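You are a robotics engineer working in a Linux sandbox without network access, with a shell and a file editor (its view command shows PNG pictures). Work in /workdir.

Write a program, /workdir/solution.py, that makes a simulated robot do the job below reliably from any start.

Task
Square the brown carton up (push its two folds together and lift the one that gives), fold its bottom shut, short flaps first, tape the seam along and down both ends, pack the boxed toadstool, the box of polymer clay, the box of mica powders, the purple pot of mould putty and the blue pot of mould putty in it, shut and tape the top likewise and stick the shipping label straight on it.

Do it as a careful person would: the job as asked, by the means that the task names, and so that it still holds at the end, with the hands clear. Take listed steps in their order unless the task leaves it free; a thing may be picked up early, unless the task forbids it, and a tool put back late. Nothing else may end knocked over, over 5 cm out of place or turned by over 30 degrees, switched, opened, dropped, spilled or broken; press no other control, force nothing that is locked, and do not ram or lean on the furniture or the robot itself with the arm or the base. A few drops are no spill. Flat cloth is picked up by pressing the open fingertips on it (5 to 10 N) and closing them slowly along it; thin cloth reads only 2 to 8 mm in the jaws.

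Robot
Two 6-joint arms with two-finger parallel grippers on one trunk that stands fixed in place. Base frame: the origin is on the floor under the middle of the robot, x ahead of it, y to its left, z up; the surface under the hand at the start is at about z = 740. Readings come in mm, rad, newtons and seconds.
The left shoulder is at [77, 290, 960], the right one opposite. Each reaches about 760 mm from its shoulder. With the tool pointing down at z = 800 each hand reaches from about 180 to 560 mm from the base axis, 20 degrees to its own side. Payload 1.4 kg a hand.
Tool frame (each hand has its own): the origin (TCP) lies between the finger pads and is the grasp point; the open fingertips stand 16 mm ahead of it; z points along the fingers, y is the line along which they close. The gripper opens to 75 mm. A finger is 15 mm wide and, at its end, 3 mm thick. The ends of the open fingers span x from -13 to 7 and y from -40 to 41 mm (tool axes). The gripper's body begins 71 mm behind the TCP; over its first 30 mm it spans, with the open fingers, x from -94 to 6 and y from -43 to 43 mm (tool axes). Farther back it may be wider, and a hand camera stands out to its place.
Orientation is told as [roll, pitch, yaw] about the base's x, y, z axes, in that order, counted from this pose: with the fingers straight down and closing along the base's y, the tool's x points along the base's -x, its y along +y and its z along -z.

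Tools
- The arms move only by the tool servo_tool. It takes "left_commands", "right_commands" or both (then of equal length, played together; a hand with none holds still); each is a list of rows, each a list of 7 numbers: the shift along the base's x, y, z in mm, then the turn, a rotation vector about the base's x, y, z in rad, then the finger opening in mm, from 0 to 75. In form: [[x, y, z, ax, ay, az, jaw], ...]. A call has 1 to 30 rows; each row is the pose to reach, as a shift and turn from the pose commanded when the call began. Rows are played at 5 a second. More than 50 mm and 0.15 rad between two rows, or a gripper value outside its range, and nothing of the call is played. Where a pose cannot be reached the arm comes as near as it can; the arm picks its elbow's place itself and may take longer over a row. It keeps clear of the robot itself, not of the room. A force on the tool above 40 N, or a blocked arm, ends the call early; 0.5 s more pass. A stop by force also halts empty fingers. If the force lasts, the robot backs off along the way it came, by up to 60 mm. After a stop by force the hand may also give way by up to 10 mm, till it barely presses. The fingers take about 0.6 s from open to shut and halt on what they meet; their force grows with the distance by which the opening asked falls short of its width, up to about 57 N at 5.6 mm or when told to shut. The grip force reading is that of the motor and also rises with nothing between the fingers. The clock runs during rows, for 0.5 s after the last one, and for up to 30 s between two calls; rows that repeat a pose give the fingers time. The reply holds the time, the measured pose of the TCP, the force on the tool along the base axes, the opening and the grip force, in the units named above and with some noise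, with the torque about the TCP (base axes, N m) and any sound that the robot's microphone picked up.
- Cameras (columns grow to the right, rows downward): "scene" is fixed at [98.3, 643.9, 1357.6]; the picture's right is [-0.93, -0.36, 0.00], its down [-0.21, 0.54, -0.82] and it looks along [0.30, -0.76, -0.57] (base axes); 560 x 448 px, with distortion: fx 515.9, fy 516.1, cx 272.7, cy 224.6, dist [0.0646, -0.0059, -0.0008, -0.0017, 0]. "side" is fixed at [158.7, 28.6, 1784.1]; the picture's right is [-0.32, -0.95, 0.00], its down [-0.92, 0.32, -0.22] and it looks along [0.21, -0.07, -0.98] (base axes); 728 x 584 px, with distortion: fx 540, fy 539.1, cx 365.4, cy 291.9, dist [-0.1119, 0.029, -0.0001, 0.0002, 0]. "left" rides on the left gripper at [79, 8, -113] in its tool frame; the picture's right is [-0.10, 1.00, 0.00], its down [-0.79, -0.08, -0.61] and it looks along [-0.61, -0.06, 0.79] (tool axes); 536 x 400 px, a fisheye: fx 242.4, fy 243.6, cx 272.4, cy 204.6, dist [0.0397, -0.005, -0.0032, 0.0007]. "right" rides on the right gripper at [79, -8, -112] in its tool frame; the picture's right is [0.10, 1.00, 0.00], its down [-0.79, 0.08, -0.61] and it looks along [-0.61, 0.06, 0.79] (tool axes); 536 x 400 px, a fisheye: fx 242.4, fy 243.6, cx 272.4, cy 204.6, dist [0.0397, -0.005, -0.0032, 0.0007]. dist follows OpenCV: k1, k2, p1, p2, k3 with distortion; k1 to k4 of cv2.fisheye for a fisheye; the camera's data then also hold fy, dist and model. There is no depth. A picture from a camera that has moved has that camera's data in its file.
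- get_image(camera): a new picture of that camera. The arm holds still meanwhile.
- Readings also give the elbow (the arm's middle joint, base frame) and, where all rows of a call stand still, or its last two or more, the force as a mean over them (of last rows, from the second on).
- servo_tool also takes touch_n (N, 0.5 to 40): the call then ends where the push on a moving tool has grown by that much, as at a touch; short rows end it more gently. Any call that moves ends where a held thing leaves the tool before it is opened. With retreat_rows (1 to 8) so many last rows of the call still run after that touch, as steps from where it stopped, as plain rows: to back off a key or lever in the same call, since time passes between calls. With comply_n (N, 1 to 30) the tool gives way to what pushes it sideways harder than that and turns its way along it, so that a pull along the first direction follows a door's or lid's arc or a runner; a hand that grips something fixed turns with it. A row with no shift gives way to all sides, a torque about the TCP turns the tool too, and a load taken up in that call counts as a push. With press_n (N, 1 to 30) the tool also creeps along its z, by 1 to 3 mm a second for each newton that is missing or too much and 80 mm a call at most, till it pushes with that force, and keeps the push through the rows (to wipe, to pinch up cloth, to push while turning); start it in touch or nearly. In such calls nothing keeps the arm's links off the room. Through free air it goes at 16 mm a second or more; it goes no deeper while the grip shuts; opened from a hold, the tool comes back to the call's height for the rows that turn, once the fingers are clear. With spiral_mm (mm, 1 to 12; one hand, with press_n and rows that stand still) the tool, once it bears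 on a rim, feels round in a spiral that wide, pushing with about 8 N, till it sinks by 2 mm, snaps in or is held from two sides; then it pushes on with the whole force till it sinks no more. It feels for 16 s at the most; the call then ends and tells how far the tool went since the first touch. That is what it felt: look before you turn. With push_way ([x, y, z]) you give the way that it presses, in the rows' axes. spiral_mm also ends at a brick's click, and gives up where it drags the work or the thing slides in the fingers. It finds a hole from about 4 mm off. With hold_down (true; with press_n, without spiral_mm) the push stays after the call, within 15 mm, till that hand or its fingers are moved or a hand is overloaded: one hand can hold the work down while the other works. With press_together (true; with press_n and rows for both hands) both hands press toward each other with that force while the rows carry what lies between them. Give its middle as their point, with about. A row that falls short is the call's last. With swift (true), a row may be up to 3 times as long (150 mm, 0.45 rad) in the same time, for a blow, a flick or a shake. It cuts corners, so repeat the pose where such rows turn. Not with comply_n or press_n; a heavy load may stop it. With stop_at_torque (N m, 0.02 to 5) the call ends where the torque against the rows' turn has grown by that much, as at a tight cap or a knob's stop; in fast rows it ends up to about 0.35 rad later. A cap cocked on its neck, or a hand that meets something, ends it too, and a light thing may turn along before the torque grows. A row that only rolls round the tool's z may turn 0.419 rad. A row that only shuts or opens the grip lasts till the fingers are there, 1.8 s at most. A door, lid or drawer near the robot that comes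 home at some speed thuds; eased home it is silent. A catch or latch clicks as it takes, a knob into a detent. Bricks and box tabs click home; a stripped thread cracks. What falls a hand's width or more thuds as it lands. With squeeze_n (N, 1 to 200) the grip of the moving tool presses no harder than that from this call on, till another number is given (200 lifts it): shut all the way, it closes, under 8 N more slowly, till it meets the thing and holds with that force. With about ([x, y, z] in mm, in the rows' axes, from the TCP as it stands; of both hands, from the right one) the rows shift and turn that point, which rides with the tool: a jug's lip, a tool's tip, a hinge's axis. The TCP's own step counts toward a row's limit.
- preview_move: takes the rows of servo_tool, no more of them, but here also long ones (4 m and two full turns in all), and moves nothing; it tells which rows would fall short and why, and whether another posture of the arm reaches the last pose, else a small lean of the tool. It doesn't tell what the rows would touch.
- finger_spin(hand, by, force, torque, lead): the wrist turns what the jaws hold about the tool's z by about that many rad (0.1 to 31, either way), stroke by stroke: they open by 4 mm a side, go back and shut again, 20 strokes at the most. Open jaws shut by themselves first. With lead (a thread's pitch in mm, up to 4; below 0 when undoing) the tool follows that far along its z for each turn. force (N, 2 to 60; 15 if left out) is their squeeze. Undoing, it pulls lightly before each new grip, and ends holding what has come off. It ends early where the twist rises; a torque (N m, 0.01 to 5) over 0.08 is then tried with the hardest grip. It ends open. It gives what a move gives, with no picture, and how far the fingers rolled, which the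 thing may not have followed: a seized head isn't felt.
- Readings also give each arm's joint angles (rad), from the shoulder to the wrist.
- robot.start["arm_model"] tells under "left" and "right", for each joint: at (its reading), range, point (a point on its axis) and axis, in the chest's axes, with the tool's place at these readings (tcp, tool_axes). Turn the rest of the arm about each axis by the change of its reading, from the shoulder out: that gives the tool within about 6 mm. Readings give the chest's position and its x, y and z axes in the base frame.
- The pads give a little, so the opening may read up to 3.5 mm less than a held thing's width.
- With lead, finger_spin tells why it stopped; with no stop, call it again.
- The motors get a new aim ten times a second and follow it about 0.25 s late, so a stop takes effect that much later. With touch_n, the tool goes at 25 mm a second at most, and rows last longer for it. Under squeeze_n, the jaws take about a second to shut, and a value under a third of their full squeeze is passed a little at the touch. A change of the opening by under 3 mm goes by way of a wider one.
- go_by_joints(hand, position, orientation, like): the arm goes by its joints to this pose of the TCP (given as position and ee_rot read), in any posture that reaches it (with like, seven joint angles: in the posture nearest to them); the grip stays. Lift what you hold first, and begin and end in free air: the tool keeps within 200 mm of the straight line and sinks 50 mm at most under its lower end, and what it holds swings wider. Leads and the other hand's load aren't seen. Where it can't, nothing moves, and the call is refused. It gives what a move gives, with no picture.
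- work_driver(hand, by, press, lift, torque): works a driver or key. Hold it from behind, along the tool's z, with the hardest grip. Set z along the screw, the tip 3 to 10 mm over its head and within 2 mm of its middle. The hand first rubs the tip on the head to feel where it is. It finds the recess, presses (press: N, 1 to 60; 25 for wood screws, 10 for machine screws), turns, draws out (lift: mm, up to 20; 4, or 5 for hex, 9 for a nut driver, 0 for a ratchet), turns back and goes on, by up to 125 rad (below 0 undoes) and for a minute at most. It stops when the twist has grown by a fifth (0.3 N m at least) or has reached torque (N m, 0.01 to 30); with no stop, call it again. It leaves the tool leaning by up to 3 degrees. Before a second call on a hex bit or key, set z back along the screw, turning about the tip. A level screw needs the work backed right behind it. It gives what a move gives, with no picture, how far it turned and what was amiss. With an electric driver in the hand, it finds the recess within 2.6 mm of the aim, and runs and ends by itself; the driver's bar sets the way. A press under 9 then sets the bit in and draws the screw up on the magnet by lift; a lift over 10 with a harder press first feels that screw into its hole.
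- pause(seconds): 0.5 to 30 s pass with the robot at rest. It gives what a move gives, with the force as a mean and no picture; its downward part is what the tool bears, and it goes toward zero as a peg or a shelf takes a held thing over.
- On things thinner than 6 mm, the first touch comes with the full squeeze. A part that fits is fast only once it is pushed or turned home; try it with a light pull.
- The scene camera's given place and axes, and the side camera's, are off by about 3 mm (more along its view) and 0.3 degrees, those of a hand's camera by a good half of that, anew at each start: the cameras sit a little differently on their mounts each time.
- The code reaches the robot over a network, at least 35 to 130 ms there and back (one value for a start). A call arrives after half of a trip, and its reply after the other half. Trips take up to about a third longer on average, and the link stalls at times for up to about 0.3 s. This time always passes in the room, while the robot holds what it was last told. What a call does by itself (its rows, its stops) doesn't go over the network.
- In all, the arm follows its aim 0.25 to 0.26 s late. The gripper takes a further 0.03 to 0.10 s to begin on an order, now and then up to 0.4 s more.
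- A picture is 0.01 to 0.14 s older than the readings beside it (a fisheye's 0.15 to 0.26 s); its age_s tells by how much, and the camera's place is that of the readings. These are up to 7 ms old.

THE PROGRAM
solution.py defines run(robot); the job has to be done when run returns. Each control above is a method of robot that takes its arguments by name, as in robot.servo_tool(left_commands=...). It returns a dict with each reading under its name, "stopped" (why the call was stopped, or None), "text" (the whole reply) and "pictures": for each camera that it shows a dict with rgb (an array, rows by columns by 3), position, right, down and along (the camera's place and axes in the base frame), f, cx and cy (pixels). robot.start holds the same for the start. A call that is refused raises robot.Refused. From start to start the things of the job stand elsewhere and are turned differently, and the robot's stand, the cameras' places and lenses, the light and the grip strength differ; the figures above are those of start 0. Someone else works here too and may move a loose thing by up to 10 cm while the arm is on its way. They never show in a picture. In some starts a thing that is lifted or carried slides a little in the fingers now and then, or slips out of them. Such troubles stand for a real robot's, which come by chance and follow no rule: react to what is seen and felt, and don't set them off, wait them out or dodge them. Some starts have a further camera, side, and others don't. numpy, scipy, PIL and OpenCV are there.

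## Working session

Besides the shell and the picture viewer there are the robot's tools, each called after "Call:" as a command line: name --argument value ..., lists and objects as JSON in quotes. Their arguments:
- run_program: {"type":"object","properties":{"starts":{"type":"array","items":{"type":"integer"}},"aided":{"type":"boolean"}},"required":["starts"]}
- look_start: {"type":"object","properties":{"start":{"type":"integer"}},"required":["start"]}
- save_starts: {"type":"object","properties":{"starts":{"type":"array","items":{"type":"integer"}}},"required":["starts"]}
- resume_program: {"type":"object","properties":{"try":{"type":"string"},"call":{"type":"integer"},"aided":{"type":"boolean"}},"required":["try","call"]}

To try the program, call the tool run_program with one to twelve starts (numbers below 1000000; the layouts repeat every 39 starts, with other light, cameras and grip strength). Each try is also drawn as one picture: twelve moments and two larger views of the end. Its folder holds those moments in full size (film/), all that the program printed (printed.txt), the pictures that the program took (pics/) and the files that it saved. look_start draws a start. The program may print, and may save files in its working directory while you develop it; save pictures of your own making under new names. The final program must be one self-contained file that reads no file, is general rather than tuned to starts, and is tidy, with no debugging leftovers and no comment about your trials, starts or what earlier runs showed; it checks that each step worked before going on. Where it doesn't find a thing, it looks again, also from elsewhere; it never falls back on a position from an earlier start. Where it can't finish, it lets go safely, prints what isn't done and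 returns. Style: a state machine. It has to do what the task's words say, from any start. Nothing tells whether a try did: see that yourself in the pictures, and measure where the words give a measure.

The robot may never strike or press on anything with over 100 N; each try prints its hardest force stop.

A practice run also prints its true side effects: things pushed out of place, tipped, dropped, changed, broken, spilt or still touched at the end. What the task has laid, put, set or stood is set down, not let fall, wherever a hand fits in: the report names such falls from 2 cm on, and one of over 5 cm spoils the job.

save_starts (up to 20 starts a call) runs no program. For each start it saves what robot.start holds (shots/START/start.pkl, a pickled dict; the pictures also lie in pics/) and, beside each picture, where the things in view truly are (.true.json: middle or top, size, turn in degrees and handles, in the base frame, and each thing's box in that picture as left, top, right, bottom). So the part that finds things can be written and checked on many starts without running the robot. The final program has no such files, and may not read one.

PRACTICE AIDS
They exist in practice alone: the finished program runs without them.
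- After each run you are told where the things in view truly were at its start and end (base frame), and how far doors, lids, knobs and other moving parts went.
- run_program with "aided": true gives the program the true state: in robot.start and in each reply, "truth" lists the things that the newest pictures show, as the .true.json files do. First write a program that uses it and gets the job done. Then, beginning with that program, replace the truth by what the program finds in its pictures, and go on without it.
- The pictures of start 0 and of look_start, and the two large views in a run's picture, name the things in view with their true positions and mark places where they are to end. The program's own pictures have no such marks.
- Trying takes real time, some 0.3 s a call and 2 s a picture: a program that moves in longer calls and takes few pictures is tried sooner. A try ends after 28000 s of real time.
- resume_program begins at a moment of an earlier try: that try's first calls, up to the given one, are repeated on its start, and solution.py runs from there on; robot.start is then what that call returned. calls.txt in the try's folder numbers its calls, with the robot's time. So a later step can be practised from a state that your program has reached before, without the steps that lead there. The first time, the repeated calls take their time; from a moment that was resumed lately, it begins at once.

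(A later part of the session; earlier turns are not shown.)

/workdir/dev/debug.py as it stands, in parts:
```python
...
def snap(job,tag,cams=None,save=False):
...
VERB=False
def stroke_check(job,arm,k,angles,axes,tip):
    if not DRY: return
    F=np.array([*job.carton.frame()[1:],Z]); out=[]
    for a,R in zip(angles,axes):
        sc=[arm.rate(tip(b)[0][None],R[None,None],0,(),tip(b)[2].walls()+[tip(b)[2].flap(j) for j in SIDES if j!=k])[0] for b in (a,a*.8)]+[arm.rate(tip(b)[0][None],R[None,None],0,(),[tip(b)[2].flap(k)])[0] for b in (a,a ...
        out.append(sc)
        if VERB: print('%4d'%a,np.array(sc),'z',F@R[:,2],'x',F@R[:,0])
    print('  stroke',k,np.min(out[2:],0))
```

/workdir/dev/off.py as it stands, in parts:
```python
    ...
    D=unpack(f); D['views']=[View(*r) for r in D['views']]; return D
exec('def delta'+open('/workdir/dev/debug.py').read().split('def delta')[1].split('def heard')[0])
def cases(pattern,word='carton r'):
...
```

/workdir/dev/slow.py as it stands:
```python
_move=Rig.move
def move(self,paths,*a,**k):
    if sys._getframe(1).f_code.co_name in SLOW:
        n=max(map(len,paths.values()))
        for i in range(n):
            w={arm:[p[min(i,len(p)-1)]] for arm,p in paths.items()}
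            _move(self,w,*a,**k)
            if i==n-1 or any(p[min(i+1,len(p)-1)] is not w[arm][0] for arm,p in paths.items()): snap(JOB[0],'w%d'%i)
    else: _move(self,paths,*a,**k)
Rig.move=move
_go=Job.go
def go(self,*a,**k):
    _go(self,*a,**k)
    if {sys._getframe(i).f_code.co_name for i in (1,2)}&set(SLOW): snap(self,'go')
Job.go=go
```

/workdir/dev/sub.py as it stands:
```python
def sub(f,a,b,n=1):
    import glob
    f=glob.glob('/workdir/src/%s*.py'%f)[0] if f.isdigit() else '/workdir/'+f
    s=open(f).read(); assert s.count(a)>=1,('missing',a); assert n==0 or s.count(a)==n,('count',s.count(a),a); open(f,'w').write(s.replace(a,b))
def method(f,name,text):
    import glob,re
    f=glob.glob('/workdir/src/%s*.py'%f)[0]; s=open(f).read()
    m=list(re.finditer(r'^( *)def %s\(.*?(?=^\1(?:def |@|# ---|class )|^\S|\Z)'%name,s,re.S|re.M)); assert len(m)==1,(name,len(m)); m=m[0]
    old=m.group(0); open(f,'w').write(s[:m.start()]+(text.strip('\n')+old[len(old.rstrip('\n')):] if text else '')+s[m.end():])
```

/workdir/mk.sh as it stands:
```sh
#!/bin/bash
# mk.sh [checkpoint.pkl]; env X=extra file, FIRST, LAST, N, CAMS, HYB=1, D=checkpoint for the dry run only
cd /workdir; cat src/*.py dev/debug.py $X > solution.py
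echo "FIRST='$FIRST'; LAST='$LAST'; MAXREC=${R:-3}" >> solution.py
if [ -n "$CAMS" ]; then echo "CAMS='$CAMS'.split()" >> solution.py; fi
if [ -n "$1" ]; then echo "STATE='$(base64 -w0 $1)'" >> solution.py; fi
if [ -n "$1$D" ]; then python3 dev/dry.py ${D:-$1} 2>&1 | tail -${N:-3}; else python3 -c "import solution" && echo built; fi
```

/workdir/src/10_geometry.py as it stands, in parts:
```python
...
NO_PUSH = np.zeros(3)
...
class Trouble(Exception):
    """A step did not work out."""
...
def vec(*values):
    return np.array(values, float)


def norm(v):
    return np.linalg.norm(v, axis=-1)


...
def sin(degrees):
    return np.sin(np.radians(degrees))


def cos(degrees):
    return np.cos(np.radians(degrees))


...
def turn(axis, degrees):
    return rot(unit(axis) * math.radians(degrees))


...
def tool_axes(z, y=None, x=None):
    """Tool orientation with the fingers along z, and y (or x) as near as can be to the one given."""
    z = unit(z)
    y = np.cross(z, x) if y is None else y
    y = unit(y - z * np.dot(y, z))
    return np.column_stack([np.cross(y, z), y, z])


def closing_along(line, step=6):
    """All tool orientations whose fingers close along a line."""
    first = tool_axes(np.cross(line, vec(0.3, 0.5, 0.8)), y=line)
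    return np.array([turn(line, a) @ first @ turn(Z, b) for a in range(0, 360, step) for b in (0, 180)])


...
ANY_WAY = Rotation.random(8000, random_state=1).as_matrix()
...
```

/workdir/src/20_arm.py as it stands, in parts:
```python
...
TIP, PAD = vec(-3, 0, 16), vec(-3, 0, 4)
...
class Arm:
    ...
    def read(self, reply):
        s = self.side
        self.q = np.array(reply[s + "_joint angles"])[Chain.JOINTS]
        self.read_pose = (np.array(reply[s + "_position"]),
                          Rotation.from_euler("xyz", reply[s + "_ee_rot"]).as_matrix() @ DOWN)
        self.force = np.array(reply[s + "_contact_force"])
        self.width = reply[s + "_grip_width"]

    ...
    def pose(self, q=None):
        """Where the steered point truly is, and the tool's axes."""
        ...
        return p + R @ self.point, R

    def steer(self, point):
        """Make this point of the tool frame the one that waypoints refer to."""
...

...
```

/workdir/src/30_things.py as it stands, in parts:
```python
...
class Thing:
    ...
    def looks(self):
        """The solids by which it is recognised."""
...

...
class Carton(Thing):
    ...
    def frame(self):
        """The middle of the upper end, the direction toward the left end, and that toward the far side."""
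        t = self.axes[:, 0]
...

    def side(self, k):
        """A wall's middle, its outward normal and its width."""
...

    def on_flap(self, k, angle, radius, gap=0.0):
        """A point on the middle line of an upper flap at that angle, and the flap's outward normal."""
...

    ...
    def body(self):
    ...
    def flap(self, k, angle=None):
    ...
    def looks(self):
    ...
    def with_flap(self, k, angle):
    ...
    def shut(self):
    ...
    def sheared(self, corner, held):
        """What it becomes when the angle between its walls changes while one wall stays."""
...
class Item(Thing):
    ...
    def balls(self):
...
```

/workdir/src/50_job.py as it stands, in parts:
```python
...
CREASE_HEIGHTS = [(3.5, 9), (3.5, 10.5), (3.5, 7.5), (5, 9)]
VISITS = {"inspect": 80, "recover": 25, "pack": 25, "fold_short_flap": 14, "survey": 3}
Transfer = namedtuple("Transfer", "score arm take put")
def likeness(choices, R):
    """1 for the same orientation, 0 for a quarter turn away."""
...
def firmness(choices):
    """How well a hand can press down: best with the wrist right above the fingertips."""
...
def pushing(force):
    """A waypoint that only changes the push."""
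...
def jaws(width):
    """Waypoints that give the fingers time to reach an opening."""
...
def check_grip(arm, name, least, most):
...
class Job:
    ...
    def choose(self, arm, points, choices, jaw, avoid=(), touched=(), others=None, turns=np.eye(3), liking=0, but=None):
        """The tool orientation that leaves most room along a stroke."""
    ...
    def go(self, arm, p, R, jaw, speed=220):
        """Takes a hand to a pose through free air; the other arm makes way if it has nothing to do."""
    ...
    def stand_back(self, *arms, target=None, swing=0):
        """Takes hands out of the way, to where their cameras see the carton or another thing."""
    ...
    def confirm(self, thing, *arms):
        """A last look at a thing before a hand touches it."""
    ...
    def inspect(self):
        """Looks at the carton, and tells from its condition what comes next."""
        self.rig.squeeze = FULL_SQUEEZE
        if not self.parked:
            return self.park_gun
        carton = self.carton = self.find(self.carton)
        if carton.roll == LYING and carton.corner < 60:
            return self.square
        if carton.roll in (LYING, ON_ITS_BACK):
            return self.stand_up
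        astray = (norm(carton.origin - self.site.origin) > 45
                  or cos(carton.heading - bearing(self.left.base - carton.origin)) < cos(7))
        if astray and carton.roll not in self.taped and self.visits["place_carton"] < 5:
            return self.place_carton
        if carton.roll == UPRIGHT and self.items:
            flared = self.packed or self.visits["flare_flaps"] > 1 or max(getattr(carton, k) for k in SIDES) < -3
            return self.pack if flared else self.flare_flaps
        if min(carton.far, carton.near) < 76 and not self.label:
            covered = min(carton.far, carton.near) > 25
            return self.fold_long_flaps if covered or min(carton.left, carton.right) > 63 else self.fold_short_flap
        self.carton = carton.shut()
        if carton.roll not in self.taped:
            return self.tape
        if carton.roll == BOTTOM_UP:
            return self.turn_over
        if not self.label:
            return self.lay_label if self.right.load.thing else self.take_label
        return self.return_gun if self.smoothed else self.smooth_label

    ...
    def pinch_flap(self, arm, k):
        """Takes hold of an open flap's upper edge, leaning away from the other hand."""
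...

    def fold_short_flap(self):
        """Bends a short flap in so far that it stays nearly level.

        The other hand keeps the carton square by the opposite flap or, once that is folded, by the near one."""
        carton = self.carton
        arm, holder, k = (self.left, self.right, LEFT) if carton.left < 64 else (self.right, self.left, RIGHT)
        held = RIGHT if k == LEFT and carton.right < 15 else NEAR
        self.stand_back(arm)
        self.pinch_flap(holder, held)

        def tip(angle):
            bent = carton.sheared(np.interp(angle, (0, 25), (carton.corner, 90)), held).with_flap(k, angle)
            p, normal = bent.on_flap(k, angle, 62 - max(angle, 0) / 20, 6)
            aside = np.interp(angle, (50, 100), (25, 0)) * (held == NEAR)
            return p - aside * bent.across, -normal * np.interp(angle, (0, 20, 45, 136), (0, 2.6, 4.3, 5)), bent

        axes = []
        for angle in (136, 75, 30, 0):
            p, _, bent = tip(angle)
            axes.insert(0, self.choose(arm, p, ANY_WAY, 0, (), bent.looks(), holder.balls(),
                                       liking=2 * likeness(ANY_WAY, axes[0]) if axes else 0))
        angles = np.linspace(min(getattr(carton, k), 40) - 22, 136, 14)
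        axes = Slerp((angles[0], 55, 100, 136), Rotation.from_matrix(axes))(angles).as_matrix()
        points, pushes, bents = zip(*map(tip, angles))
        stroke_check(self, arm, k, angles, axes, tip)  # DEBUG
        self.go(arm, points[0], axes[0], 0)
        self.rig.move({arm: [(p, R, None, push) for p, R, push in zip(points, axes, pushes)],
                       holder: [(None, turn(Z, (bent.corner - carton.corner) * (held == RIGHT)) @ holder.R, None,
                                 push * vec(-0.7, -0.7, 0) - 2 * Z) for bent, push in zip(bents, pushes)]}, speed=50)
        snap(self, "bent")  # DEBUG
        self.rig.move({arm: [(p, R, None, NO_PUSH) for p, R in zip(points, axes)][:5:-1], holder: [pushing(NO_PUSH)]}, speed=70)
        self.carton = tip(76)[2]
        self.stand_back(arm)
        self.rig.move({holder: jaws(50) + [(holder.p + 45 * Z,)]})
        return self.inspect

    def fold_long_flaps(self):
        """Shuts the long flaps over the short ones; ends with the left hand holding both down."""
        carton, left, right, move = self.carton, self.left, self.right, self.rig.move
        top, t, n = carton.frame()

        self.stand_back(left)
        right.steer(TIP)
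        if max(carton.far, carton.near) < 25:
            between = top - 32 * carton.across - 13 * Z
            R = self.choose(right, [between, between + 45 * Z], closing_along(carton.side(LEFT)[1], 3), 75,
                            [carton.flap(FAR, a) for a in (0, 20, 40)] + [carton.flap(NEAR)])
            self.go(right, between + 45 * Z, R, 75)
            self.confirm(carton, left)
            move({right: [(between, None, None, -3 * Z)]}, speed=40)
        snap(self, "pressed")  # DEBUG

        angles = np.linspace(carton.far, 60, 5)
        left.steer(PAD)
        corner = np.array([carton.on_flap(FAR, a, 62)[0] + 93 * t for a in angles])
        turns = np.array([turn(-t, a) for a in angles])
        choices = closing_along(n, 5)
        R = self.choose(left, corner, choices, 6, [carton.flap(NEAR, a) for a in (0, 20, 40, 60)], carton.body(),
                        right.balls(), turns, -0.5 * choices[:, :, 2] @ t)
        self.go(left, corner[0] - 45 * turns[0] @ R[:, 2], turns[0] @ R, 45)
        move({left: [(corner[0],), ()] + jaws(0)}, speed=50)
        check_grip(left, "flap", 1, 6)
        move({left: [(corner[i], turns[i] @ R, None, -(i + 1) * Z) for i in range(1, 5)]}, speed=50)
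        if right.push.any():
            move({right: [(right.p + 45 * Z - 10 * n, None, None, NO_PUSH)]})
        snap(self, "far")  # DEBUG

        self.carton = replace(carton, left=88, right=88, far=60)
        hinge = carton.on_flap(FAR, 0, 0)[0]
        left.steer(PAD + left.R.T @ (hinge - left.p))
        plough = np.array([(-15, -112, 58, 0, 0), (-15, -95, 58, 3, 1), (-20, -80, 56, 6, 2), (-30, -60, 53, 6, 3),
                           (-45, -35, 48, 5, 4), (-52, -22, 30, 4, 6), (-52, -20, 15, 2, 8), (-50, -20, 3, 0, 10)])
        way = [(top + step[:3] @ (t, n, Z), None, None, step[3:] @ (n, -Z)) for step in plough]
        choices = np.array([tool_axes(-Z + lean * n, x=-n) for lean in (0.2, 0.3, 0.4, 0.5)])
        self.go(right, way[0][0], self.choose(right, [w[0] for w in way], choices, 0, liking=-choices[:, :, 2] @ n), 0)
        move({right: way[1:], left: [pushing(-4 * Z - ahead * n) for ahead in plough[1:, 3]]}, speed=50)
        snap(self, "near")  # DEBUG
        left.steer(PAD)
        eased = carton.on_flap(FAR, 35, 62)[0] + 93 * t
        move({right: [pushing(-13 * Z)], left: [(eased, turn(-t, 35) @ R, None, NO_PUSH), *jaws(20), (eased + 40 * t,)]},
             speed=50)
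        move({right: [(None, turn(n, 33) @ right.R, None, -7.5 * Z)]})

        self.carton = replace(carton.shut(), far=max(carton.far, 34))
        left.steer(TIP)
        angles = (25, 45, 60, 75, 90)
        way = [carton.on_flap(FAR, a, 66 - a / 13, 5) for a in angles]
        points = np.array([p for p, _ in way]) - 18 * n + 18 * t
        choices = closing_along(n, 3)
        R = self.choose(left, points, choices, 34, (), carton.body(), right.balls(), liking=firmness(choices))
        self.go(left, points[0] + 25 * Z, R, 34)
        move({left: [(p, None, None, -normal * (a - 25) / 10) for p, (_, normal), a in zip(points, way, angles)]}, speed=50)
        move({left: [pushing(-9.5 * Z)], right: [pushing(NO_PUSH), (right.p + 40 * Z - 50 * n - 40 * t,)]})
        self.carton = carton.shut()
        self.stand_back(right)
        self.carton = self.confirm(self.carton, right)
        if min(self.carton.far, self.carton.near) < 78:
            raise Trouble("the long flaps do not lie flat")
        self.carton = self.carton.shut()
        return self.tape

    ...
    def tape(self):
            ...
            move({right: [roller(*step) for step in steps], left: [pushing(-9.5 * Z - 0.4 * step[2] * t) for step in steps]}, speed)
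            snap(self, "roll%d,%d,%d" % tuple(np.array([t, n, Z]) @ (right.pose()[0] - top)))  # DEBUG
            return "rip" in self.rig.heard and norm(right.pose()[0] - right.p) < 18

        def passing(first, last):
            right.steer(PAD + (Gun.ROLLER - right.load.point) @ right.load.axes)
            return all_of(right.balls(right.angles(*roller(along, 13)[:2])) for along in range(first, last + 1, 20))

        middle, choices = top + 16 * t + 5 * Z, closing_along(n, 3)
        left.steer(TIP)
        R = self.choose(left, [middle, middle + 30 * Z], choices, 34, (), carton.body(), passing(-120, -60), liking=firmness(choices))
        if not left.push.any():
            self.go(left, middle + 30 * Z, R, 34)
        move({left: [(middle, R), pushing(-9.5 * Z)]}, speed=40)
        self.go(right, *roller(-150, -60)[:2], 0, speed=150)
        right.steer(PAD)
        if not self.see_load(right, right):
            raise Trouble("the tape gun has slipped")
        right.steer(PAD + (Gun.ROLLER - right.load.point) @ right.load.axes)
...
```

```bash
cd /workdir && cat dev/sub.py && cat > /tmp/e.py <<'EOF'
import sys; sys.path.insert(0,'dev')
from sub import *
method('50','fold_long_flaps','''    def fold_long_flaps(self):
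        """Bends the long flaps down over the short ones; they spring back to the shape of a roof.

        A long flap only passes the short ones while they are held level, by the right hand or by the other long flap."""
        carton, left, right, move = self.carton, self.left, self.right, self.rig.move
        top, t, n = carton.frame()
        self.stand_back(left)
        right.steer(TIP)
        if max(carton.far, carton.near) < 25:
            between = top - 32 * carton.across - 13 * Z
            R = self.choose(right, [between, between + 45 * Z], closing_along(carton.side(LEFT)[1], 3), 75,
                            [carton.flap(FAR, a) for a in (0, 20, 40)] + [carton.flap(NEAR)])
            self.go(right, between + 45 * Z, R, 75)
            self.confirm(carton, left)
            move({right: [(between, None, None, -3 * Z)]}, speed=40)
        snap(self, "pressed")  # DEBUG

        def pinch(angle, down=0.0):
            return carton.on_flap(FAR, angle, 62)[0] + 93 * t, turn(-t, angle) @ grip, None, -down * Z

        left.steer(PAD)
        grip, choices = LEVEL, closing_along(n, 5)
        points, turns = (np.array([pinch(a)[i] for a in np.linspace(carton.far, 76, 5)]) for i in (0, 1))
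        grip = self.choose(left, points, choices, 6, [carton.flap(NEAR, a) for a in (0, 20, 40, 60)], carton.body(),
                           right.balls(), turns, -0.5 * choices[:, :, 2] @ t)
        p, R, *_ = pinch(carton.far)
        self.go(left, p - 45 * R[:, 2], R, 45)
        move({left: [(p,), ()] + jaws(0)}, speed=50)
        check_grip(left, "flap", 1, 6)
        move({left: [pinch(*step) for step in np.linspace((carton.far, 1), (60, 5), 5)[1:]]}, speed=50)
        if right.push.any():
            move({right: [(right.p + 45 * Z - 10 * n, None, None, NO_PUSH)]})
        snap(self, "far")  # DEBUG
        self.carton = replace(carton, left=88, right=88, far=60)
        if carton.near < 45:
            self.plough_near_flap()
        move({left: [pinch(68, 5), pinch(78, 5)]}, speed=40)
        snap(self, "near")  # DEBUG
        p, R, *_ = pinch(46)
        move({left: [pinch(60, 2), pinch(46), *jaws(20), (p + 40 * t,)]}, speed=50)
        if right.push.any():
            move({right: [(carton.on_flap(NEAR, a, 57, gap)[0], None, None, NO_PUSH) for a, gap in ((85, 3), (60, 10), (53, 40))]})
        self.carton = replace(self.carton, far=46, near=53)
        return self.inspect

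    def plough_near_flap(self):
        """Runs the sloping side of the fingers over the near flap, while the left hand pushes back on the far one."""
        carton, left, right = self.carton, self.left, self.right
        top, _, n = carton.frame()
        plough = ((-112, 58, 0, 0), (-95, 58, 3, 1), (-80, 56, 6, 2), (-60, 53, 6, 3), (-35, 48, 5, 4), (-22, 30, 4, 6),
                  (-20, 15, 2, 8), (-20, 3, 0, 10))
        aheads = [ahead * np.interp(carton.near, (10, 45), (1, 0.3)) * n for _, _, ahead, _ in plough]
        way = [(top + out * n + up * Z, None, None, ahead - down * Z) for (out, up, _, down), ahead in zip(plough, aheads)]
        choices = np.array([tool_axes(-Z + lean * n, x=-n) for lean in (0.2, 0.3, 0.4, 0.5)])
        self.go(right, way[0][0], self.choose(right, [w[0] for w in way], choices, 0, liking=-choices[:, :, 2] @ n), 0)
        left.steer(PAD + left.R.T @ (carton.on_flap(FAR, 0, 0)[0] - left.p))
        self.rig.move({right: way[1:], left: [pushing(-4 * Z - ahead) for ahead in aheads[1:]]}, speed=50)
        left.steer(PAD)

    def press_long_flaps(self):
        """Sets a fingertip of the left hand on each long flap, presses them flat and keeps them so."""
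        carton, left = self.carton, self.left
        top, t, n = carton.frame()
        way = [(top + 16 * t + (60 * cos(a) + 4) * Z, None, 2 * (77 - 60 * sin(a) + 2 * cos(a)), np.interp(a, (50, 90), (0, -9.5)) * Z)
               for a in (45, 55, 65, 77, 90)]
        left.steer(TIP)
        choices, above = closing_along(n, 3), way[0][0] + 30 * Z
        R = self.choose(left, [above, way[-1][0]], choices, 34, (), carton.body(), liking=firmness(choices))
        self.go(left, above, R, 75)
        self.confirm(carton, self.right)
        self.rig.move({left: way}, speed=35)
        self.carton = self.confirm(carton.shut(), self.right)
        if min(self.carton.far, self.carton.near) < 78:
            raise Trouble("the long flaps do not lie flat")
        self.carton = self.carton.shut()
        return self.tape
''')
sub('50','''        if min(carton.far, carton.near) < 76 and not self.label:
            covered = min(carton.far, carton.near) > 25
''','''        if min(carton.far, carton.near) < 76 and not self.label:
            if min(carton.far, carton.near) > 39:
                return self.press_long_flaps
            covered = max(carton.far, carton.near) > 25
''')
EOF
python3 /tmp/e.py; grep -n "carrying" src/50_job.py; cat > /tmp/x.py <<'EOF'
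SLOW=('press_long_flaps',)
EOF
X="dev/slow.py /tmp/x.py" R=1 LAST=tape N=8 ./mk.sh runs/075_start7/ck_196.pkl
```

```text
def sub(f,a,b,n=1):
    import glob
    f=glob.glob('/workdir/src/%s*.py'%f)[0] if f.isdigit() else '/workdir/'+f
    s=open(f).read(); assert s.count(a)>=1,('missing',a); assert n==0 or s.count(a)==n,('count',s.count(a),a); open(f,'w').write(s.replace(a,b))
def method(f,name,text):
    import glob,re
    f=glob.glob('/workdir/src/%s*.py'%f)[0]; s=open(f).read()
    m=list(re.finditer(r'^( *)def %s\(.*?(?=^\1(?:def |@|# ---|class )|^\S|\Z)'%name,s,re.S|re.M)); assert len(m)==1,(name,len(m)); m=m[0]
    old=m.group(0); open(f,'w').write(s[:m.start()]+(text.strip('\n')+old[len(old.rstrip('\n')):] if text else '')+s[m.end():])
572:    # ------------------------------------------------------------ carrying
== runs/075_start7/ck_196.pkl
  tight fold_long_flaps 1662 left 0.06
CK 216 press_long_flaps t=52
CK 224 tape t=64
Not done: shutting and taping the bottom, packing the box of polymer clay, packing the boxed toadstool, packing the box of mica powders, packing the purple pot of mould putty, packing the blue pot of mould putty, shutting and taping the top, sticking the label on, putting the tape gun back
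time 64 cpu 2
```

```bash
cd /workdir && sed -i 's/covered = max(carton.far, carton.near) > 25/covered = min(carton.far, carton.near) > 25/' src/50_job.py && X="dev/slow.py /tmp/x.py" R=1 LAST=tape N=1 ./mk.sh runs/075_start7/ck_196.pkl
```

```text
time 64 cpu 2
```

Call:
resume_program --try "075_start7" --call 196 --aided true

```text
start 7: the program ran to its end; ended at 441 s after 70 calls; force stops 0; side effects: pk carton back bottom is still touched; pk carton front bottom is still touched; picture: runs/076_start7/film.png
truly, at the start (base frame, mm): brown carton middle [355.0, -15.0, 742.0], turned -90.0 degrees; boxed toadstool middle [523.0, 25.0, 761.0], turned 72.0 degrees; brown carton inside top [310.0, -15.0, 818.0], turned -90.0 degrees; box of polymer clay middle [367.0, 269.0, 757.0], turned 67.0 degrees; box of mica powders middle [407.0, 156.0, 756.0], turned 55.0 degrees; pot of mould putty middle [260.0, 268.0, 761.0], turned 158.0 degrees; pot of mould putty middle [458.0, 263.0, 761.0], turned 165.0 degrees; shipping label middle [525.0, -335.0, 815.0], turned -90.0 degrees; brown carton back wall middle [355.0, -165.0, 751.0], turned to 178.0 degrees (shut 90.0, open 0.0); brown carton back bottom flap middle [266.0, -165.0, 751.0], turned to 0.0 degrees (shut 90.0, open 0.0); brown carton back top flap middle [444.0, -165.0, 751.0], turned to 0.0 degrees (shut 90.0, open 0.0); brown carton front bottom flap middle [266.0, -15.0, 742.0], turned to 0.0 degrees (shut 90.0, open 0.0); brown carton left wall middle [355.0, 15.0, 748.0], turned to 2.0 degrees (shut 90.0, open 0.0); brown carton left bottom flap middle [270.0, 15.0, 748.0], turned to 0.0 degrees (shut 90.0, open 0.0); brown carton front top flap middle [444.0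, -15.0, 742.0], turned to 0.0 degrees (shut 90.0, open 0.0); brown carton left top flap middle [440.0, 15.0, 748.0], turned to 0.0 degrees (shut 90.0, open 0.0)
truly, at the end (base frame, mm): brown carton middle [350.0, -192.0, 866.0], turned -46.0 degrees; boxed toadstool middle [523.0, 25.0, 761.0], turned 72.0 degrees; brown carton inside top [405.0, -139.0, 911.0], turned -46.0 degrees; box of polymer clay middle [367.0, 269.0, 757.0], turned 67.0 degrees; box of mica powders middle [409.0, 167.0, 756.0], turned 53.0 degrees; pot of mould putty middle [260.0, 268.0, 761.0], turned 158.0 degrees; pot of mould putty middle [458.0, 263.0, 761.0], turned 165.0 degrees; shipping label middle [525.0, -335.0, 815.0], turned -90.0 degrees; brown carton back bottom flap middle [436.0, -116.0, 917.0], turned to 89.8 degrees (shut 90.0, open 0.0); brown carton left bottom flap middle [359.0, -92.0, 913.0], turned to 89.8 degrees (shut 90.0, open 0.0); brown carton front bottom flap middle [377.0, -166.0, 917.0], turned to 90.1 degrees (shut 90.0, open 0.0); brown carton right bottom flap middle [455.0, -190.0, 913.0], turned to 89.8 degrees (shut 90.0, open 0.0); brown carton back wall middle [464.0, -89.0, 866.0], turned to 91.8 degrees (shut 90.0, open 0.0); brown carton left wall middle [333.0, -63.0, 866.0], turned to 88.2 degrees (shut 90.0, open 0.0); brown carton right wall middle [480.0, -218.0, 866.0], turned to 88.2 degrees (shut 90.0, open 0.0); brown carton back top flap middle [464.0, -90.0, 778.0], turned to 0.8 degrees (shut 90.0, open 0.0)
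truly, parts that move: brown carton back wall turns from 90 (shut) to 0 (open) degrees: 178 at the start, 48.5 to 178 on the way, 91.8 at the end; brown carton back bottom flap turns from 90 (shut) to 0 (open) degrees: 0 at the start, -21.4 to 89.8 on the way, 89.8 at the end; brown carton back top flap turns from 90 (shut) to 0 (open) degrees: 0 at the start, -0.1 to 1.6 on the way, 0.8 at the end; brown carton front bottom flap turns from 90 (shut) to 0 (open) degrees: 0 at the start, -1.8 to 90.3 on the way, 90.1 at the end; brown carton left wall turns from 90 (shut) to 0 (open) degrees: 2 at the start, 2 to 131.5 on the way, 88.2 at the end; brown carton left bottom flap turns from 90 (shut) to 0 (open) degrees: 0 at the start, 0 to 161.8 on the way, 89.8 at the end; brown carton front top flap turns from 90 (shut) to 0 (open) degrees: 0 at the start, 0 to 3.6 on the way, 0.7 at the end; brown carton left top flap turns from 90 (shut) to 0 (open) degrees: 0 at the start, 0 to 0 on the way, 0 at the end
```

```bash
cd /workdir && cat > l.sh <<'EOF'
#!/bin/bash
# the newest log
d=$(ls -d /workdir/runs/* | tail -1); echo ${d##*/}; grep -v "^Not done" $d/log.txt | sed -E 's/ guess / g/; s/ err / e/; s/; *$//' | sed -E "s/\('(move|play|follow)', [0-9]+\),? ?//g; s/stopped in rstopped.*//" | cut -c1-${W:-170}
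EOF
chmod +x l.sh; ./l.sh
```

```text
076_start7
23 confirm carton r90(411,-136,133)c87[86,76,-8,-2] g(1,2,1,1,0,-2,2,0) e(1,-1,0,0,2,0,0,0) 142/215/1% 
24 pressed bb=-8 lb=103 lw=87 rb=103 (355,-185,866|133,90) l(0,0,-2)w75 r(-2,-3,-3)w75 
  tight fold_long_flaps 1662 left 0.06
25 far bb=60 lb=86 lw=88 rb=89 (355,-185,866|133,90) l(-2,-2,2)w3 r(0,-2,-1)w75 
26 near bb=78 fb=90 lb=90 lw=88 rb=90 (356,-187,866|133,90) l(-2,-1,1)w3 r(4,-2,-1)w0 
27 find carton r90(411,-137,133)c88[89,88,38,52] g(2,2,1,1,-1,0,8,1) e(0,0,0,2,-3,0,0,0) 256/343/0% 
CK 228 fold_long_flaps t=389
28 pressed bb=38 fb=52 lb=89 lw=88 rb=88 (355,-186,866|133,90) l(2,0,-1)w75 r(0,-2,0)w74 
  tight fold_long_flaps 1662 left 0.19
29 far bb=60 fb=52 lb=88 lw=88 rb=89 (355,-187,866|133,90) l(0,-1,0)w3 r(0,-1,1)w74 
30 near bb=78 fb=52 lb=89 lw=88 rb=89 (355,-187,867|133,90) l(0,-1,1)w3 r(0,-1,2)w74 
31 find carton r90(411,-138,133)c88[88,88,40,52] g(0,0,0,2,0,0,6,1) e(0,0,0,2,0,0,0,0) 250/340/0% 
CK 244 press_long_flaps t=420
32 go bb=40 fb=52 lb=88 lw=88 rb=88 (355,-187,866|133,90) l(2,0,1)w75 r(0,0,-1)w74 
33 confirm carton r90(411,-138,133)c88[88,88,40,52] g(0,0,0,2,0,0,0,0) e(0,1,1,-1,-4,-4,0,-4) 106/118/0% 
34 w0 bb=43 fb=52 lb=88 lw=88 rb=88 (354,-188,866|133,90) l(2,-2,2)w72 r(0,0,-1)w74 
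35 w1 bb=48 fb=57 lb=89 lw=88 rb=88 (351,-191,866|134,90) l(3,-2,4)w58 r(0,0,-1)w74 
36 w2 bb=56 fb=66 lb=89 lw=88 rb=88 (350,-192,866|134,90) l(4,0,6)w47 r(0,0,-1)w74 
37 w3 bb=71 fb=77 lb=89 lw=88 rb=89 (350,-192,866|134,90) l(3,0,5)w38 r(0,0,-1)w74 
38 w4 bb=90 fb=90 lb=90 lw=88 rb=90 (350,-192,866|134,90) l(2,0,2)w35 r(0,0,-1)w74 
39 confirm carton r90(405,-142,134)c88[90,90,90,90] g(6,4,-1,2,0,0,0,0) e(-1,1,0,0,0,4,-4,-4) 98/114/0% 
CK 266 tape t=440
```

```bash
cd /workdir && cat > /tmp/e.py <<'EOF'
import sys; sys.path.insert(0,'dev')
from sub import *
sub('50','''        way = [(top + 16 * t + (60 * cos(a) + 4) * Z, None, 2 * (77 - 60 * sin(a) + 2 * cos(a)), np.interp(a, (50, 90), (0, -9.5)) * Z)
               for a in (45, 55, 65, 77, 90)]
''','''        slopes = cos(np.clip(vec(carton.far, carton.near), 38, 53))
        height = min(60 * slopes.mean(), 64 * slopes.min())
        way = []
        for share in np.linspace(1, 0, 5):
            far, near = 77 + 2 * share - height * np.sqrt(slopes ** -2 - share ** 2)
            way.append((top + 16 * t + (far - near) / 2 * n + (share * height + 4) * Z, None, far + near, 9.5 * (share - 1) * Z))
''')
sub('50','''min(carton.far, carton.near) > 39''','''min(carton.far, carton.near) > 32''')
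sub('50','pinch(68, 5), pinch(78, 5)','pinch(70, 5), pinch(80, 6)')
sub('50','''        middle, choices = top + 16 * t + 5 * Z, closing_along(n, 3)
        left.steer(TIP)
''','''        left.steer(TIP)
        middle, choices = left.p if left.push.any() else top + 16 * t + 5 * Z, closing_along(n, 3)
''')
method('50','fold_short_flap','''    def fold_short_flap(self):
        """Bends a short flap in so far that it stays nearly level.

        The other hand keeps the carton square by the opposite flap or, once that is folded, by the near one."""
        carton = self.carton
        arm, holder, k = (self.left, self.right, LEFT) if carton.left < 64 else (self.right, self.left, RIGHT)
        held = RIGHT if k == LEFT and carton.right < 15 else NEAR
        self.stand_back(arm)
        self.pinch_flap(holder, held)

        def tip(angle):
            bent = carton.sheared(np.interp(angle, (0, 25), (carton.corner, 90)), held).with_flap(k, angle)
            p, normal = bent.on_flap(k, angle, 62 - max(angle, 0) / 20, 6)
            aside = np.interp(angle, (50, 100), (25, 0)) * (held == NEAR)
            return p - aside * bent.across, -normal * np.interp(angle, (0, 20, 45, 136), (0, 2.6, 4.3, 5)), bent

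        axes = []
        for angle in (136, 75, 30, 0):
            p, _, bent = tip(angle)
            axes.insert(0, self.choose(arm, p, ANY_WAY, 0, (), bent.looks(), holder.balls(),
                                       liking=2 * likeness(ANY_WAY, axes[0]) if axes else 0))
        angles = np.linspace(min(getattr(carton, k), 40) - 22, 136, 14)
        axes = Slerp((angles[0], 55, 100, 136), Rotation.from_matrix(axes))(angles).as_matrix()
        points, pushes, bents = zip(*map(tip, angles))
        stroke_check(self, arm, k, angles, axes, tip)  # DEBUG
        self.go(arm, points[0], axes[0], 0)
        self.rig.move({arm: [(p, R, None, push) for p, R, push in zip(points, axes, pushes)],
                       holder: [(None, turn(Z, (bent.corner - carton.corner) * (held == RIGHT)) @ holder.R, None,
                                 push * vec(-0.7, -0.7, 0) - 2 * Z) for bent, push in zip(bents, pushes)]}, speed=50)
        snap(self, "bent")  # DEBUG
        self.rig.move({arm: [(p, R, None, NO_PUSH) for p, R in zip(points, axes)][:5:-1], holder: [pushing(NO_PUSH)]}, speed=70)
        self.carton = tip(76)[2]
        self.stand_back(arm)
        self.rig.move({holder: jaws(50) + [(holder.p + 45 * Z,)]})
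        return self.inspect
''')
EOF
python3 /tmp/e.py; grep -h -A1 "bent" runs/075_start*/log.txt | grep -v "^--" | sed -E 's/ guess.*//' | paste - - | cut -c1-170; echo VERB=True > /tmp/x.py; X=/tmp/x.py LAST=fold_long_flaps N=40 ./mk.sh runs/075_start0/ck_167.pkl | cut -c1-100; grep -n "ANY_WAY =" -B1 -A3 src/*.py; grep -n "def closing_along" -A8 src/*.py
```

```text
18 bent bb=-9 fb=-3 lb=82 lw=87 rb=3 (330,-216,867|129,90) l(18,-22,43)w0 r(8,-11,-3)w2 	19 find carton r90(384,-168,129)c86[44,1,-8,-2]
21 bent bb=-8 lb=152 lw=88 (322,-212,866|133,90) l(-9,11,-8)w0 r(-4,3,-2)w2 	22 find carton r90(377,-165,132)c87[83,0,-8,-2]
26 bent bb=-8 lb=80 lw=93 rb=40 (328,-204,866|127,90) l(-1,0,0)w2 r(41,-24,34)w0 	27 find carton r90(384,-163,126)c87[80,28,-9,0]
29 bent bb=-9 lb=80 lw=87 rb=89 (327,-204,866|127,90) l(1,1,0)w2 r(-31,-2,34)w0 	30 find carton r90(387,-162,126)c87[80,50,-9,0]
32 bent bb=-9 lb=80 lw=87 rb=90 (330,-203,866|128,90) l(3,1,-3)w2 r(-32,-1,34)w0 	33 find carton r90(388,-161,127)c87[80,52,-9,0]
35 bent bb=-8 lb=80 lw=87 rb=145 (332,-202,866|128,90) l(1,1,1)w2 r(1,-7,-4)w0 	36 find carton r90(387,-164,126)c87[80,77,-8,0]
18 bent bb=-8 fb=-9 lb=69 lw=84 (429,-149,866|146,90) l(16,-17,56)w0 r(8,-10,-5)w2 	19 find carton r90(479,-84,145)c84[37,0,-8,-1]
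21 bent bb=-8 lb=156 lw=87 (426,-156,866|149,90) l(-10,10,-11)w0 r(-3,1,-5)w2 	22 find carton r90(471,-88,148)c87[102,-1,-8,-1]
26 bent bb=-8 fb=-3 lb=82 lw=87 rb=145 (427,-125,866|139,90) l(1,2,0)w2 r(-1,-7,-7)w0 	27 find carton r90(480,-68,139)c87[82,78,-8,-2]
103 bent bb=90 fb=90 lb=90 lt=130 lw=91 rt=-9 (522,-18,792|139,90) l(5,-5,6)w0 r(1,-2,-1)w2 	104 find carton r270(472,-72,139)c91[72,-9,-9,-10]
106 bent bb=90 bt=-12 fb=90 lt=72 lw=91 rb=90 rt=130 (521,-18,792|139,90) l(0,0,0)w2 r(0,2,7)w0 	107 find carton r270(472,-72,139)c91[72,72,-9,-10]
36 bent bb=-8 lb=162 lw=87 (372,-158,866|135,90) l(-6,4,-4)w0 r(6,-8,-2)w3 	37 find carton r90(421,-106,135)c87[109,-1,-8,-2]
39 bent bb=-8 lb=87 lw=87 rb=138 (372,-155,866|136,90) l(0,0,-1)w3 r(-2,-14,0)w0 	40 find carton r90(422,-105,136)c87[87,74,-8,-1]
18 bent bb=-8 fb=-15 lb=58 lw=78 (417,-172,866|149,90) l(9,-17,63)w0 r(6,-9,-3)w2 	19 find carton r90(475,-105,147)c81[31,0,-8,-4]
23 bent bb=-8 fb=-12 lb=73 lw=84 (420,-155,866|148,90) l(16,-11,56)w0 r(0,-2,-2)w3 	24 find carton r90(474,-90,147)c83[40,0,-8,-4]
28 bent bb=-8 fb=-5 lb=83 lw=87 (425,-151,866|147,90) l(13,-7,45)w0 r(-2,-2,-5)w3 	29 find carton r90(476,-85,146)c84[47,0,-8,-4]
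33 bent bb=-8 fb=-4 lb=156 lw=86 (419,-145,867|146,90) l(-10,11,-9)w0 r(-3,0,-2)w2 	34 find carton r90(474,-79,143)c87[99,-1,-8,-4]
36 bent bb=-8 fb=-4 lb=83 lw=87 rb=127 (424,-139,866|144,90) l(2,1,1)w2 r(-11,-9,14)w0 	37 find carton r90(474,-77,144)c87[83,73,-8,-4]
98 bent bb=90 fb=90 lb=90 lt=130 lw=90 rt=-9 (507,-34,792|140,90) l(4,-4,7)w0 r(1,-3,0)w2 	99 find carton r270(461,-88,140)c90[71,-8,-9,-9]
101 bent bb=90 bt=-10 fb=90 lt=71 lw=90 rb=90 rt=130 (507,-34,792|140,90) l(-2,0,1)w2 r(-12,-11,-1)w0 	102 find carton r270(461,-88,140)c90[71,71,-9,-10]
18 bent bb=-7 lb=156 lw=87 (360,-169,866|134,90) l(-5,6,-6)w0 r(2,-4,0)w3 	19 find carton r90(416,-117,134)c87[107,-2,-7,-2]
21 bent bb=-7 lb=83 lw=87 rb=138 (361,-166,866|135,90) l(0,1,0)w3 r(-2,-14,0)w0 	22 find carton r90(417,-114,135)c87[83,75,-7,-2]
18 bent bb=-8 lb=162 lw=88 (356,-187,866|132,90) l(-6,7,-7)w0 r(4,-7,-1)w3 	19 find carton r90(410,-137,133)c87[105,0,-8,-2]
21 bent bb=-8 lb=86 lw=87 rb=141 (356,-184,866|134,90) l(1,0,0)w3 r(-1,-15,0)w0 	22 find carton r90(411,-136,133)c87[86,76,-8,-2]
18 bent bb=-8 lb=162 lw=87 (377,-163,866|136,90) l(-4,6,-7)w0 r(4,-7,0)w3 	19 find carton r90(430,-108,136)c87[116,-1,-8,-1]
21 bent bb=-8 fb=-3 lb=86 lw=87 rb=136 (379,-158,866|135,90) l(1,1,1)w3 r(-3,-13,0)w0 	22 find carton r90(433,-106,135)c87[86,73,-8,-1]
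99 bent bb=90 fb=90 lb=90 lt=130 lw=91 rt=-12 (489,-57,792|129,90) l(4,-5,7)w0 r(1,-3,0)w3 	100 find carton r270(426,-104,129)c91[71,-11,-9,-6]
102 bent bb=90 bt=-6 fb=90 lt=71 lw=91 rb=90 rt=130 (489,-57,792|129,90) l(-2,0,-1)w3 r(-6,1,4)w0 	103 find carton r270(426,-104,129)c91[71,72,-9,-6]
== runs/075_start0/ck_167.pkl
 -24 [1.1 1.1 0.8 0.8] z [-0.7 -0.  -0.7] x [ 0.7 -0.  -0.7]
 -11 [1.2 1.2 1.  1. ] z [-0.7 -0.  -0.7] x [ 0.7 -0.  -0.7]
   0 [1.2 1.2 1.  1. ] z [-0.7 -0.  -0.7] x [ 0.7 -0.  -0.7]
  12 [1.2 1.2 1.1 1.1] z [-0.7 -0.  -0.7] x [ 0.7 -0.  -0.7]
  25 [1.2 1.2 1.2 1.1] z [-0.7 -0.  -0.7] x [ 0.7 -0.  -0.7]
  37 [1.2 1.2 1.2 1.2] z [-0.7 -0.  -0.7] x [ 0.7 -0.  -0.7]
  49 [1.2 1.2 1.2 1.2] z [-0.7 -0.  -0.7] x [ 0.7 -0.  -0.7]
  62 [1.2 1.2 1.3 1.3] z [-0.7 -0.  -0.7] x [ 0.7 -0.  -0.7]
  74 [1.1 1.2 1.3 1.3] z [-0.6  0.  -0.8] x [ 0.8 -0.  -0.6]
  86 [1.1 1.2 1.2 1.2] z [-0.5  0.  -0.9] x [ 0.9 -0.  -0.5]
  99 [1.1 1.1 1.2 1.1] z [-0.4  0.  -0.9] x [ 0.9 -0.  -0.4]
 111 [1.1 1.1 1.2 1.1] z [-0.4 -0.  -0.9] x [ 0.9  0.  -0.4]
 123 [1.1 1.1 1.1 1.1] z [-0.4 -0.  -0.9] x [ 0.9  0.1 -0.4]
 136 [1.1 1.1 1.1 1.1] z [-0.3 -0.1 -1. ] x [ 0.9  0.1 -0.3]
  stroke left [1.1 1.1 1.  1. ]
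CK 175 fold_short_flap t=25
 -22 [1.  1.  0.8 0.9] z [ 0.4  0.6 -0.7] x [-0.4 -0.5 -0.7]
  -9 [1. 1. 1. 1.] z [ 0.4  0.6 -0.7] x [-0.5 -0.6 -0.7]
   2 [1. 1. 1. 1.] z [ 0.4  0.5 -0.8] x [-0.5 -0.6 -0.7]
  14 [1. 1. 1. 1.] z [ 0.4  0.5 -0.8] x [-0.6 -0.6 -0.6]
  26 [1. 1. 1. 1.] z [ 0.4  0.4 -0.8] x [-0.6 -0.5 -0.6]
  38 [1. 1. 1. 1.] z [ 0.3  0.4 -0.9] x [-0.7 -0.5 -0.5]
  50 [1.1 1.  1.1 1. ] z [ 0.3  0.4 -0.9] x [-0.7 -0.5 -0.4]
  63 [1.1 1.  1.1 1. ] z [ 0.3  0.3 -0.9] x [-0.8 -0.5 -0.4]
  75 [1.  1.1 1.1 1.1] z [ 0.2  0.3 -0.9] x [-0.8 -0.5 -0.3]
  87 [1.  1.1 1.1 1.1] z [ 0.2  0.2 -1. ] x [-0.8 -0.5 -0.3]
  99 [1.  1.  1.1 1.1] z [ 0.1  0.2 -1. ] x [-0.8 -0.5 -0.2]
 111 [1.  1.  1.1 1.1] z [ 0.1  0.2 -1. ] x [-0.8 -0.5 -0.2]
 123 [1.  1.  1.1 1.1] z [ 0.1  0.2 -1. ] x [-0.8 -0.5 -0.2]
 136 [1.  1.  1.1 1.1] z [ 0.1  0.2 -1. ] x [-0.8 -0.5 -0.2]
  stroke right [1. 1. 1. 1.]
CK 183 fold_long_flaps t=49
Not done: shutting and taping the bottom, packing the box of polymer clay, packing the boxed toadsto
time 49 cpu 3
src/10_geometry.py-87-NUDGES = np.array([turn(turn(Z, a) @ X, b) for b in range(0, 60, 3) for a in range(0, 360, 20)])
src/10_geometry.py:88:ANY_WAY = Rotation.random(8000, random_state=1).as_matrix()
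src/10_geometry.py-89-
src/10_geometry.py-90-
src/10_geometry.py-91-class Chain:
src/10_geometry.py:81:def closing_along(line, step=6):
src/10_geometry.py-82-    """All tool orientations whose fingers close along a line."""
src/10_geometry.py-83-    first = tool_axes(np.cross(line, vec(0.3, 0.5, 0.8)), y=line)
src/10_geometry.py-84-    return np.array([turn(line, a) @ first @ turn(Z, b) for a in range(0, 360, step) for b in (0, 180)])
src/10_geometry.py-85-
src/10_geometry.py-86-
src/10_geometry.py-87-NUDGES = np.array([turn(turn(Z, a) @ X, b) for b in range(0, 60, 3) for a in range(0, 360, 20)])
src/10_geometry.py-88-ANY_WAY = Rotation.random(8000, random_state=1).as_matrix()
src/10_geometry.py-89-
```

```bash
cd /workdir && cat > /tmp/e.py <<'EOF'
import sys; sys.path.insert(0,'dev')
from sub import *
method('50','fold_short_flap','''    def fold_short_flap(self):
        """Bends a short flap in so far that it stays nearly level, pushing harder whenever the fingertip lags.

        The other hand keeps the carton square by the opposite flap or, once that is folded, by the near one."""
        carton, move = self.carton, self.rig.move
        arm, holder, k = (self.left, self.right, LEFT) if carton.left < 64 else (self.right, self.left, RIGHT)
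        held, rest = RIGHT if k == LEFT and carton.right < 15 else NEAR, getattr(carton, k)
        self.stand_back(arm)
        self.pinch_flap(holder, held)

        def tip(angle):
            bent = carton.sheared(np.interp(angle, (0, 25), (carton.corner, 89)), held).with_flap(k, angle)
            aside = np.interp(angle, (50, 100), (25, 0)) * (held == NEAR)
            return bent.on_flap(k, angle, np.interp(angle, (0, 50, 136), (60, 63, 56)), 6)[0] - aside * bent.across, bent

        axes = []
        for angle in (136, 75, 30, 0):
            p, bent = tip(angle)
            axes.insert(0, self.choose(arm, p, ANY_WAY, 0, (), bent.looks(), holder.balls(),
                                       liking=2 * likeness(ANY_WAY, axes[0]) if axes else 0))
        angles = np.linspace(min(rest, 40) - 22, 136, 12)
        axes = Slerp((angles[0], 55, 100, 136), Rotation.from_matrix(axes))(angles).as_matrix()
        self.go(arm, tip(angles[0])[0], axes[0], 0)
        grip, extra = holder.R, 0
        for angle, R in zip(angles[1:], axes[1:]):
            p, bent = tip(angle)
            ahead = -bent.on_flap(k, angle - 10, 0)[1]
            push = ahead * (np.clip(0.13 * (angle - rest), 0, 4.5) + extra)
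            move({arm: [(p, R, None, push)], holder: [(None, turn(Z, (bent.corner - carton.corner) * (held == RIGHT)) @ grip,
                                                       None, push * vec(-0.7, -0.7, 0) - 2 * Z)]}, speed=50)
            extra = np.clip(extra + 0.08 * (p - arm.pose()[0]) @ ahead, -2, 4) * (angle > rest + 10)
            flap_log(self, arm, holder, bent, k, angle, norm(push))  # DEBUG
        snap(self, "bent")  # DEBUG
        move({arm: [(tip(a)[0], R, None, NO_PUSH) for a, R in zip(angles, axes) if a > 45][::-1], holder: [pushing(NO_PUSH)]}, speed=70)
        self.carton = tip(76)[1]
        self.stand_back(arm)
        move({holder: jaws(50) + [(holder.p + 45 * Z,)]})
        return self.inspect
''')
EOF
python3 /tmp/e.py; python3 - <<'EOF'
s=open('/workdir/dev/debug.py').read()
s=s[:s.index('def stroke_check')]+'''def flap_log(job,arm,holder,bent,k,angle,force):
    d=arm.pose()[0]-bent.on_flap(k,0,0)[0]; i=-d@bent.side(k)[1]
    if not DRY: HEARD.append('%d:%d/%d/%.1f'%(angle,np.degrees(np.arctan2(i,d[2]))+6,np.hypot(i,d[2]),force))
'''
open('/workdir/dev/debug.py','w').write(s)
EOF
R=1 LAST=tape N=3 ./mk.sh runs/075_start0/ck_167.pkl | cut -c1-100
```

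```text
CK 220 tape t=110
Not done: shutting and taping the bottom, packing the box of polymer clay, packing the boxed toadsto
time 110 cpu 4
```

Call:
resume_program --try "075_start0" --call 167 --aided true

```text
start 0: the program ran to its end; ended at 425 s after 97 calls; force stops 0; side effects: pk carton back bottom is still touched; pk carton front bottom is still touched; picture: runs/077_start0/film.png
truly, at the start (base frame, mm): brown carton middle [304.0, -113.0, 742.0], turned -85.0 degrees; boxed toadstool middle [444.0, 34.0, 761.0], turned -29.0 degrees; brown carton inside top [260.0, -116.0, 818.0], turned -85.0 degrees; box of polymer clay middle [561.0, 48.0, 757.0], turned -9.0 degrees; box of mica powders middle [473.0, 170.0, 756.0], turned 106.0 degrees; pot of mould putty middle [385.0, 164.0, 761.0], turned 79.0 degrees; pot of mould putty middle [298.0, 50.0, 761.0], turned 152.0 degrees; shipping label middle [606.0, -346.0, 815.0], turned -109.0 degrees; brown carton back wall middle [316.0, -262.0, 751.0], turned to 178.0 degrees (shut 90.0, open 0.0); brown carton back top flap middle [405.0, -255.0, 751.0], turned to 0.0 degrees (shut 90.0, open 0.0); brown carton front top flap middle [393.0, -106.0, 742.0], turned to 0.0 degrees (shut 90.0, open 0.0); brown carton left wall middle [302.0, -83.0, 748.0], turned to 2.0 degrees (shut 90.0, open 0.0); brown carton back bottom flap middle [228.0, -269.0, 751.0], turned to 0.0 degrees (shut 90.0, open 0.0); brown carton left top flap middle [386.0, -76.0, 748.0], turned to 0.0 degrees (shut 90.0, open 0.0); brown carton front bottom flap middle [216.0, -120.0, 742.0], turned to 0.0 degrees (shut 90.0, open 0.0); brown carton left bottom flap middle [217.0, -90.0, 748.0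], turned to 0.0 degrees (shut 90.0, open 0.0)
truly, at the end (base frame, mm): brown carton middle [322.0, -201.0, 866.0], turned -53.0 degrees; boxed toadstool middle [448.0, 48.0, 761.0], turned -29.0 degrees; brown carton inside top [383.0, -154.0, 911.0], turned -53.0 degrees; box of polymer clay middle [561.0, 48.0, 757.0], turned -9.0 degrees; box of mica powders middle [473.0, 170.0, 756.0], turned 106.0 degrees; pot of mould putty middle [385.0, 164.0, 761.0], turned 79.0 degrees; pot of mould putty middle [288.0, 56.0, 761.0], turned 154.0 degrees; shipping label middle [606.0, -346.0, 815.0], turned -109.0 degrees; brown carton back bottom flap middle [417.0, -134.0, 918.0], turned to 88.2 degrees (shut 90.0, open 0.0); brown carton left bottom flap middle [342.0, -102.0, 913.0], turned to 89.7 degrees (shut 90.0, open 0.0); brown carton front bottom flap middle [352.0, -177.0, 917.0], turned to 89.7 degrees (shut 90.0, open 0.0); brown carton right bottom flap middle [427.0, -210.0, 913.0], turned to 89.7 degrees (shut 90.0, open 0.0); brown carton back wall middle [447.0, -111.0, 866.0], turned to 91.8 degrees (shut 90.0, open 0.0); brown carton left wall middle [320.0, -71.0, 866.0], turned to 88.2 degrees (shut 90.0, open 0.0); brown carton right wall middle [449.0, -241.0, 866.0], turned to 88.2 degrees (shut 90.0, open 0.0); brown carton back top flap middle [447.0, -111.0, 778.0], turned to 0.6 degrees (shut 90.0, open 0.0)
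truly, parts that move: brown carton back wall turns from 90 (shut) to 0 (open) degrees: 178 at the start, 45 to 178 on the way, 91.8 at the end; brown carton back top flap turns from 90 (shut) to 0 (open) degrees: 0 at the start, 0 to 0.6 on the way, 0.6 at the end; brown carton front top flap turns from 90 (shut) to 0 (open) degrees: 0 at the start, -0.3 to 4.1 on the way, 0.2 at the end; brown carton left wall turns from 90 (shut) to 0 (open) degrees: 2 at the start, 2 to 135 on the way, 88.2 at the end; brown carton back bottom flap turns from 90 (shut) to 0 (open) degrees: 0 at the start, -22.1 to 88.2 on the way, 88.2 at the end; brown carton left top flap turns from 90 (shut) to 0 (open) degrees: 0 at the start, 0 to 1.5 on the way, 0.8 at the end; brown carton front bottom flap turns from 90 (shut) to 0 (open) degrees: 0 at the start, -1 to 90.3 on the way, 89.7 at the end; brown carton left bottom flap turns from 90 (shut) to 0 (open) degrees: 0 at the start, 0 to 152.6 on the way, 89.7 at the end
```

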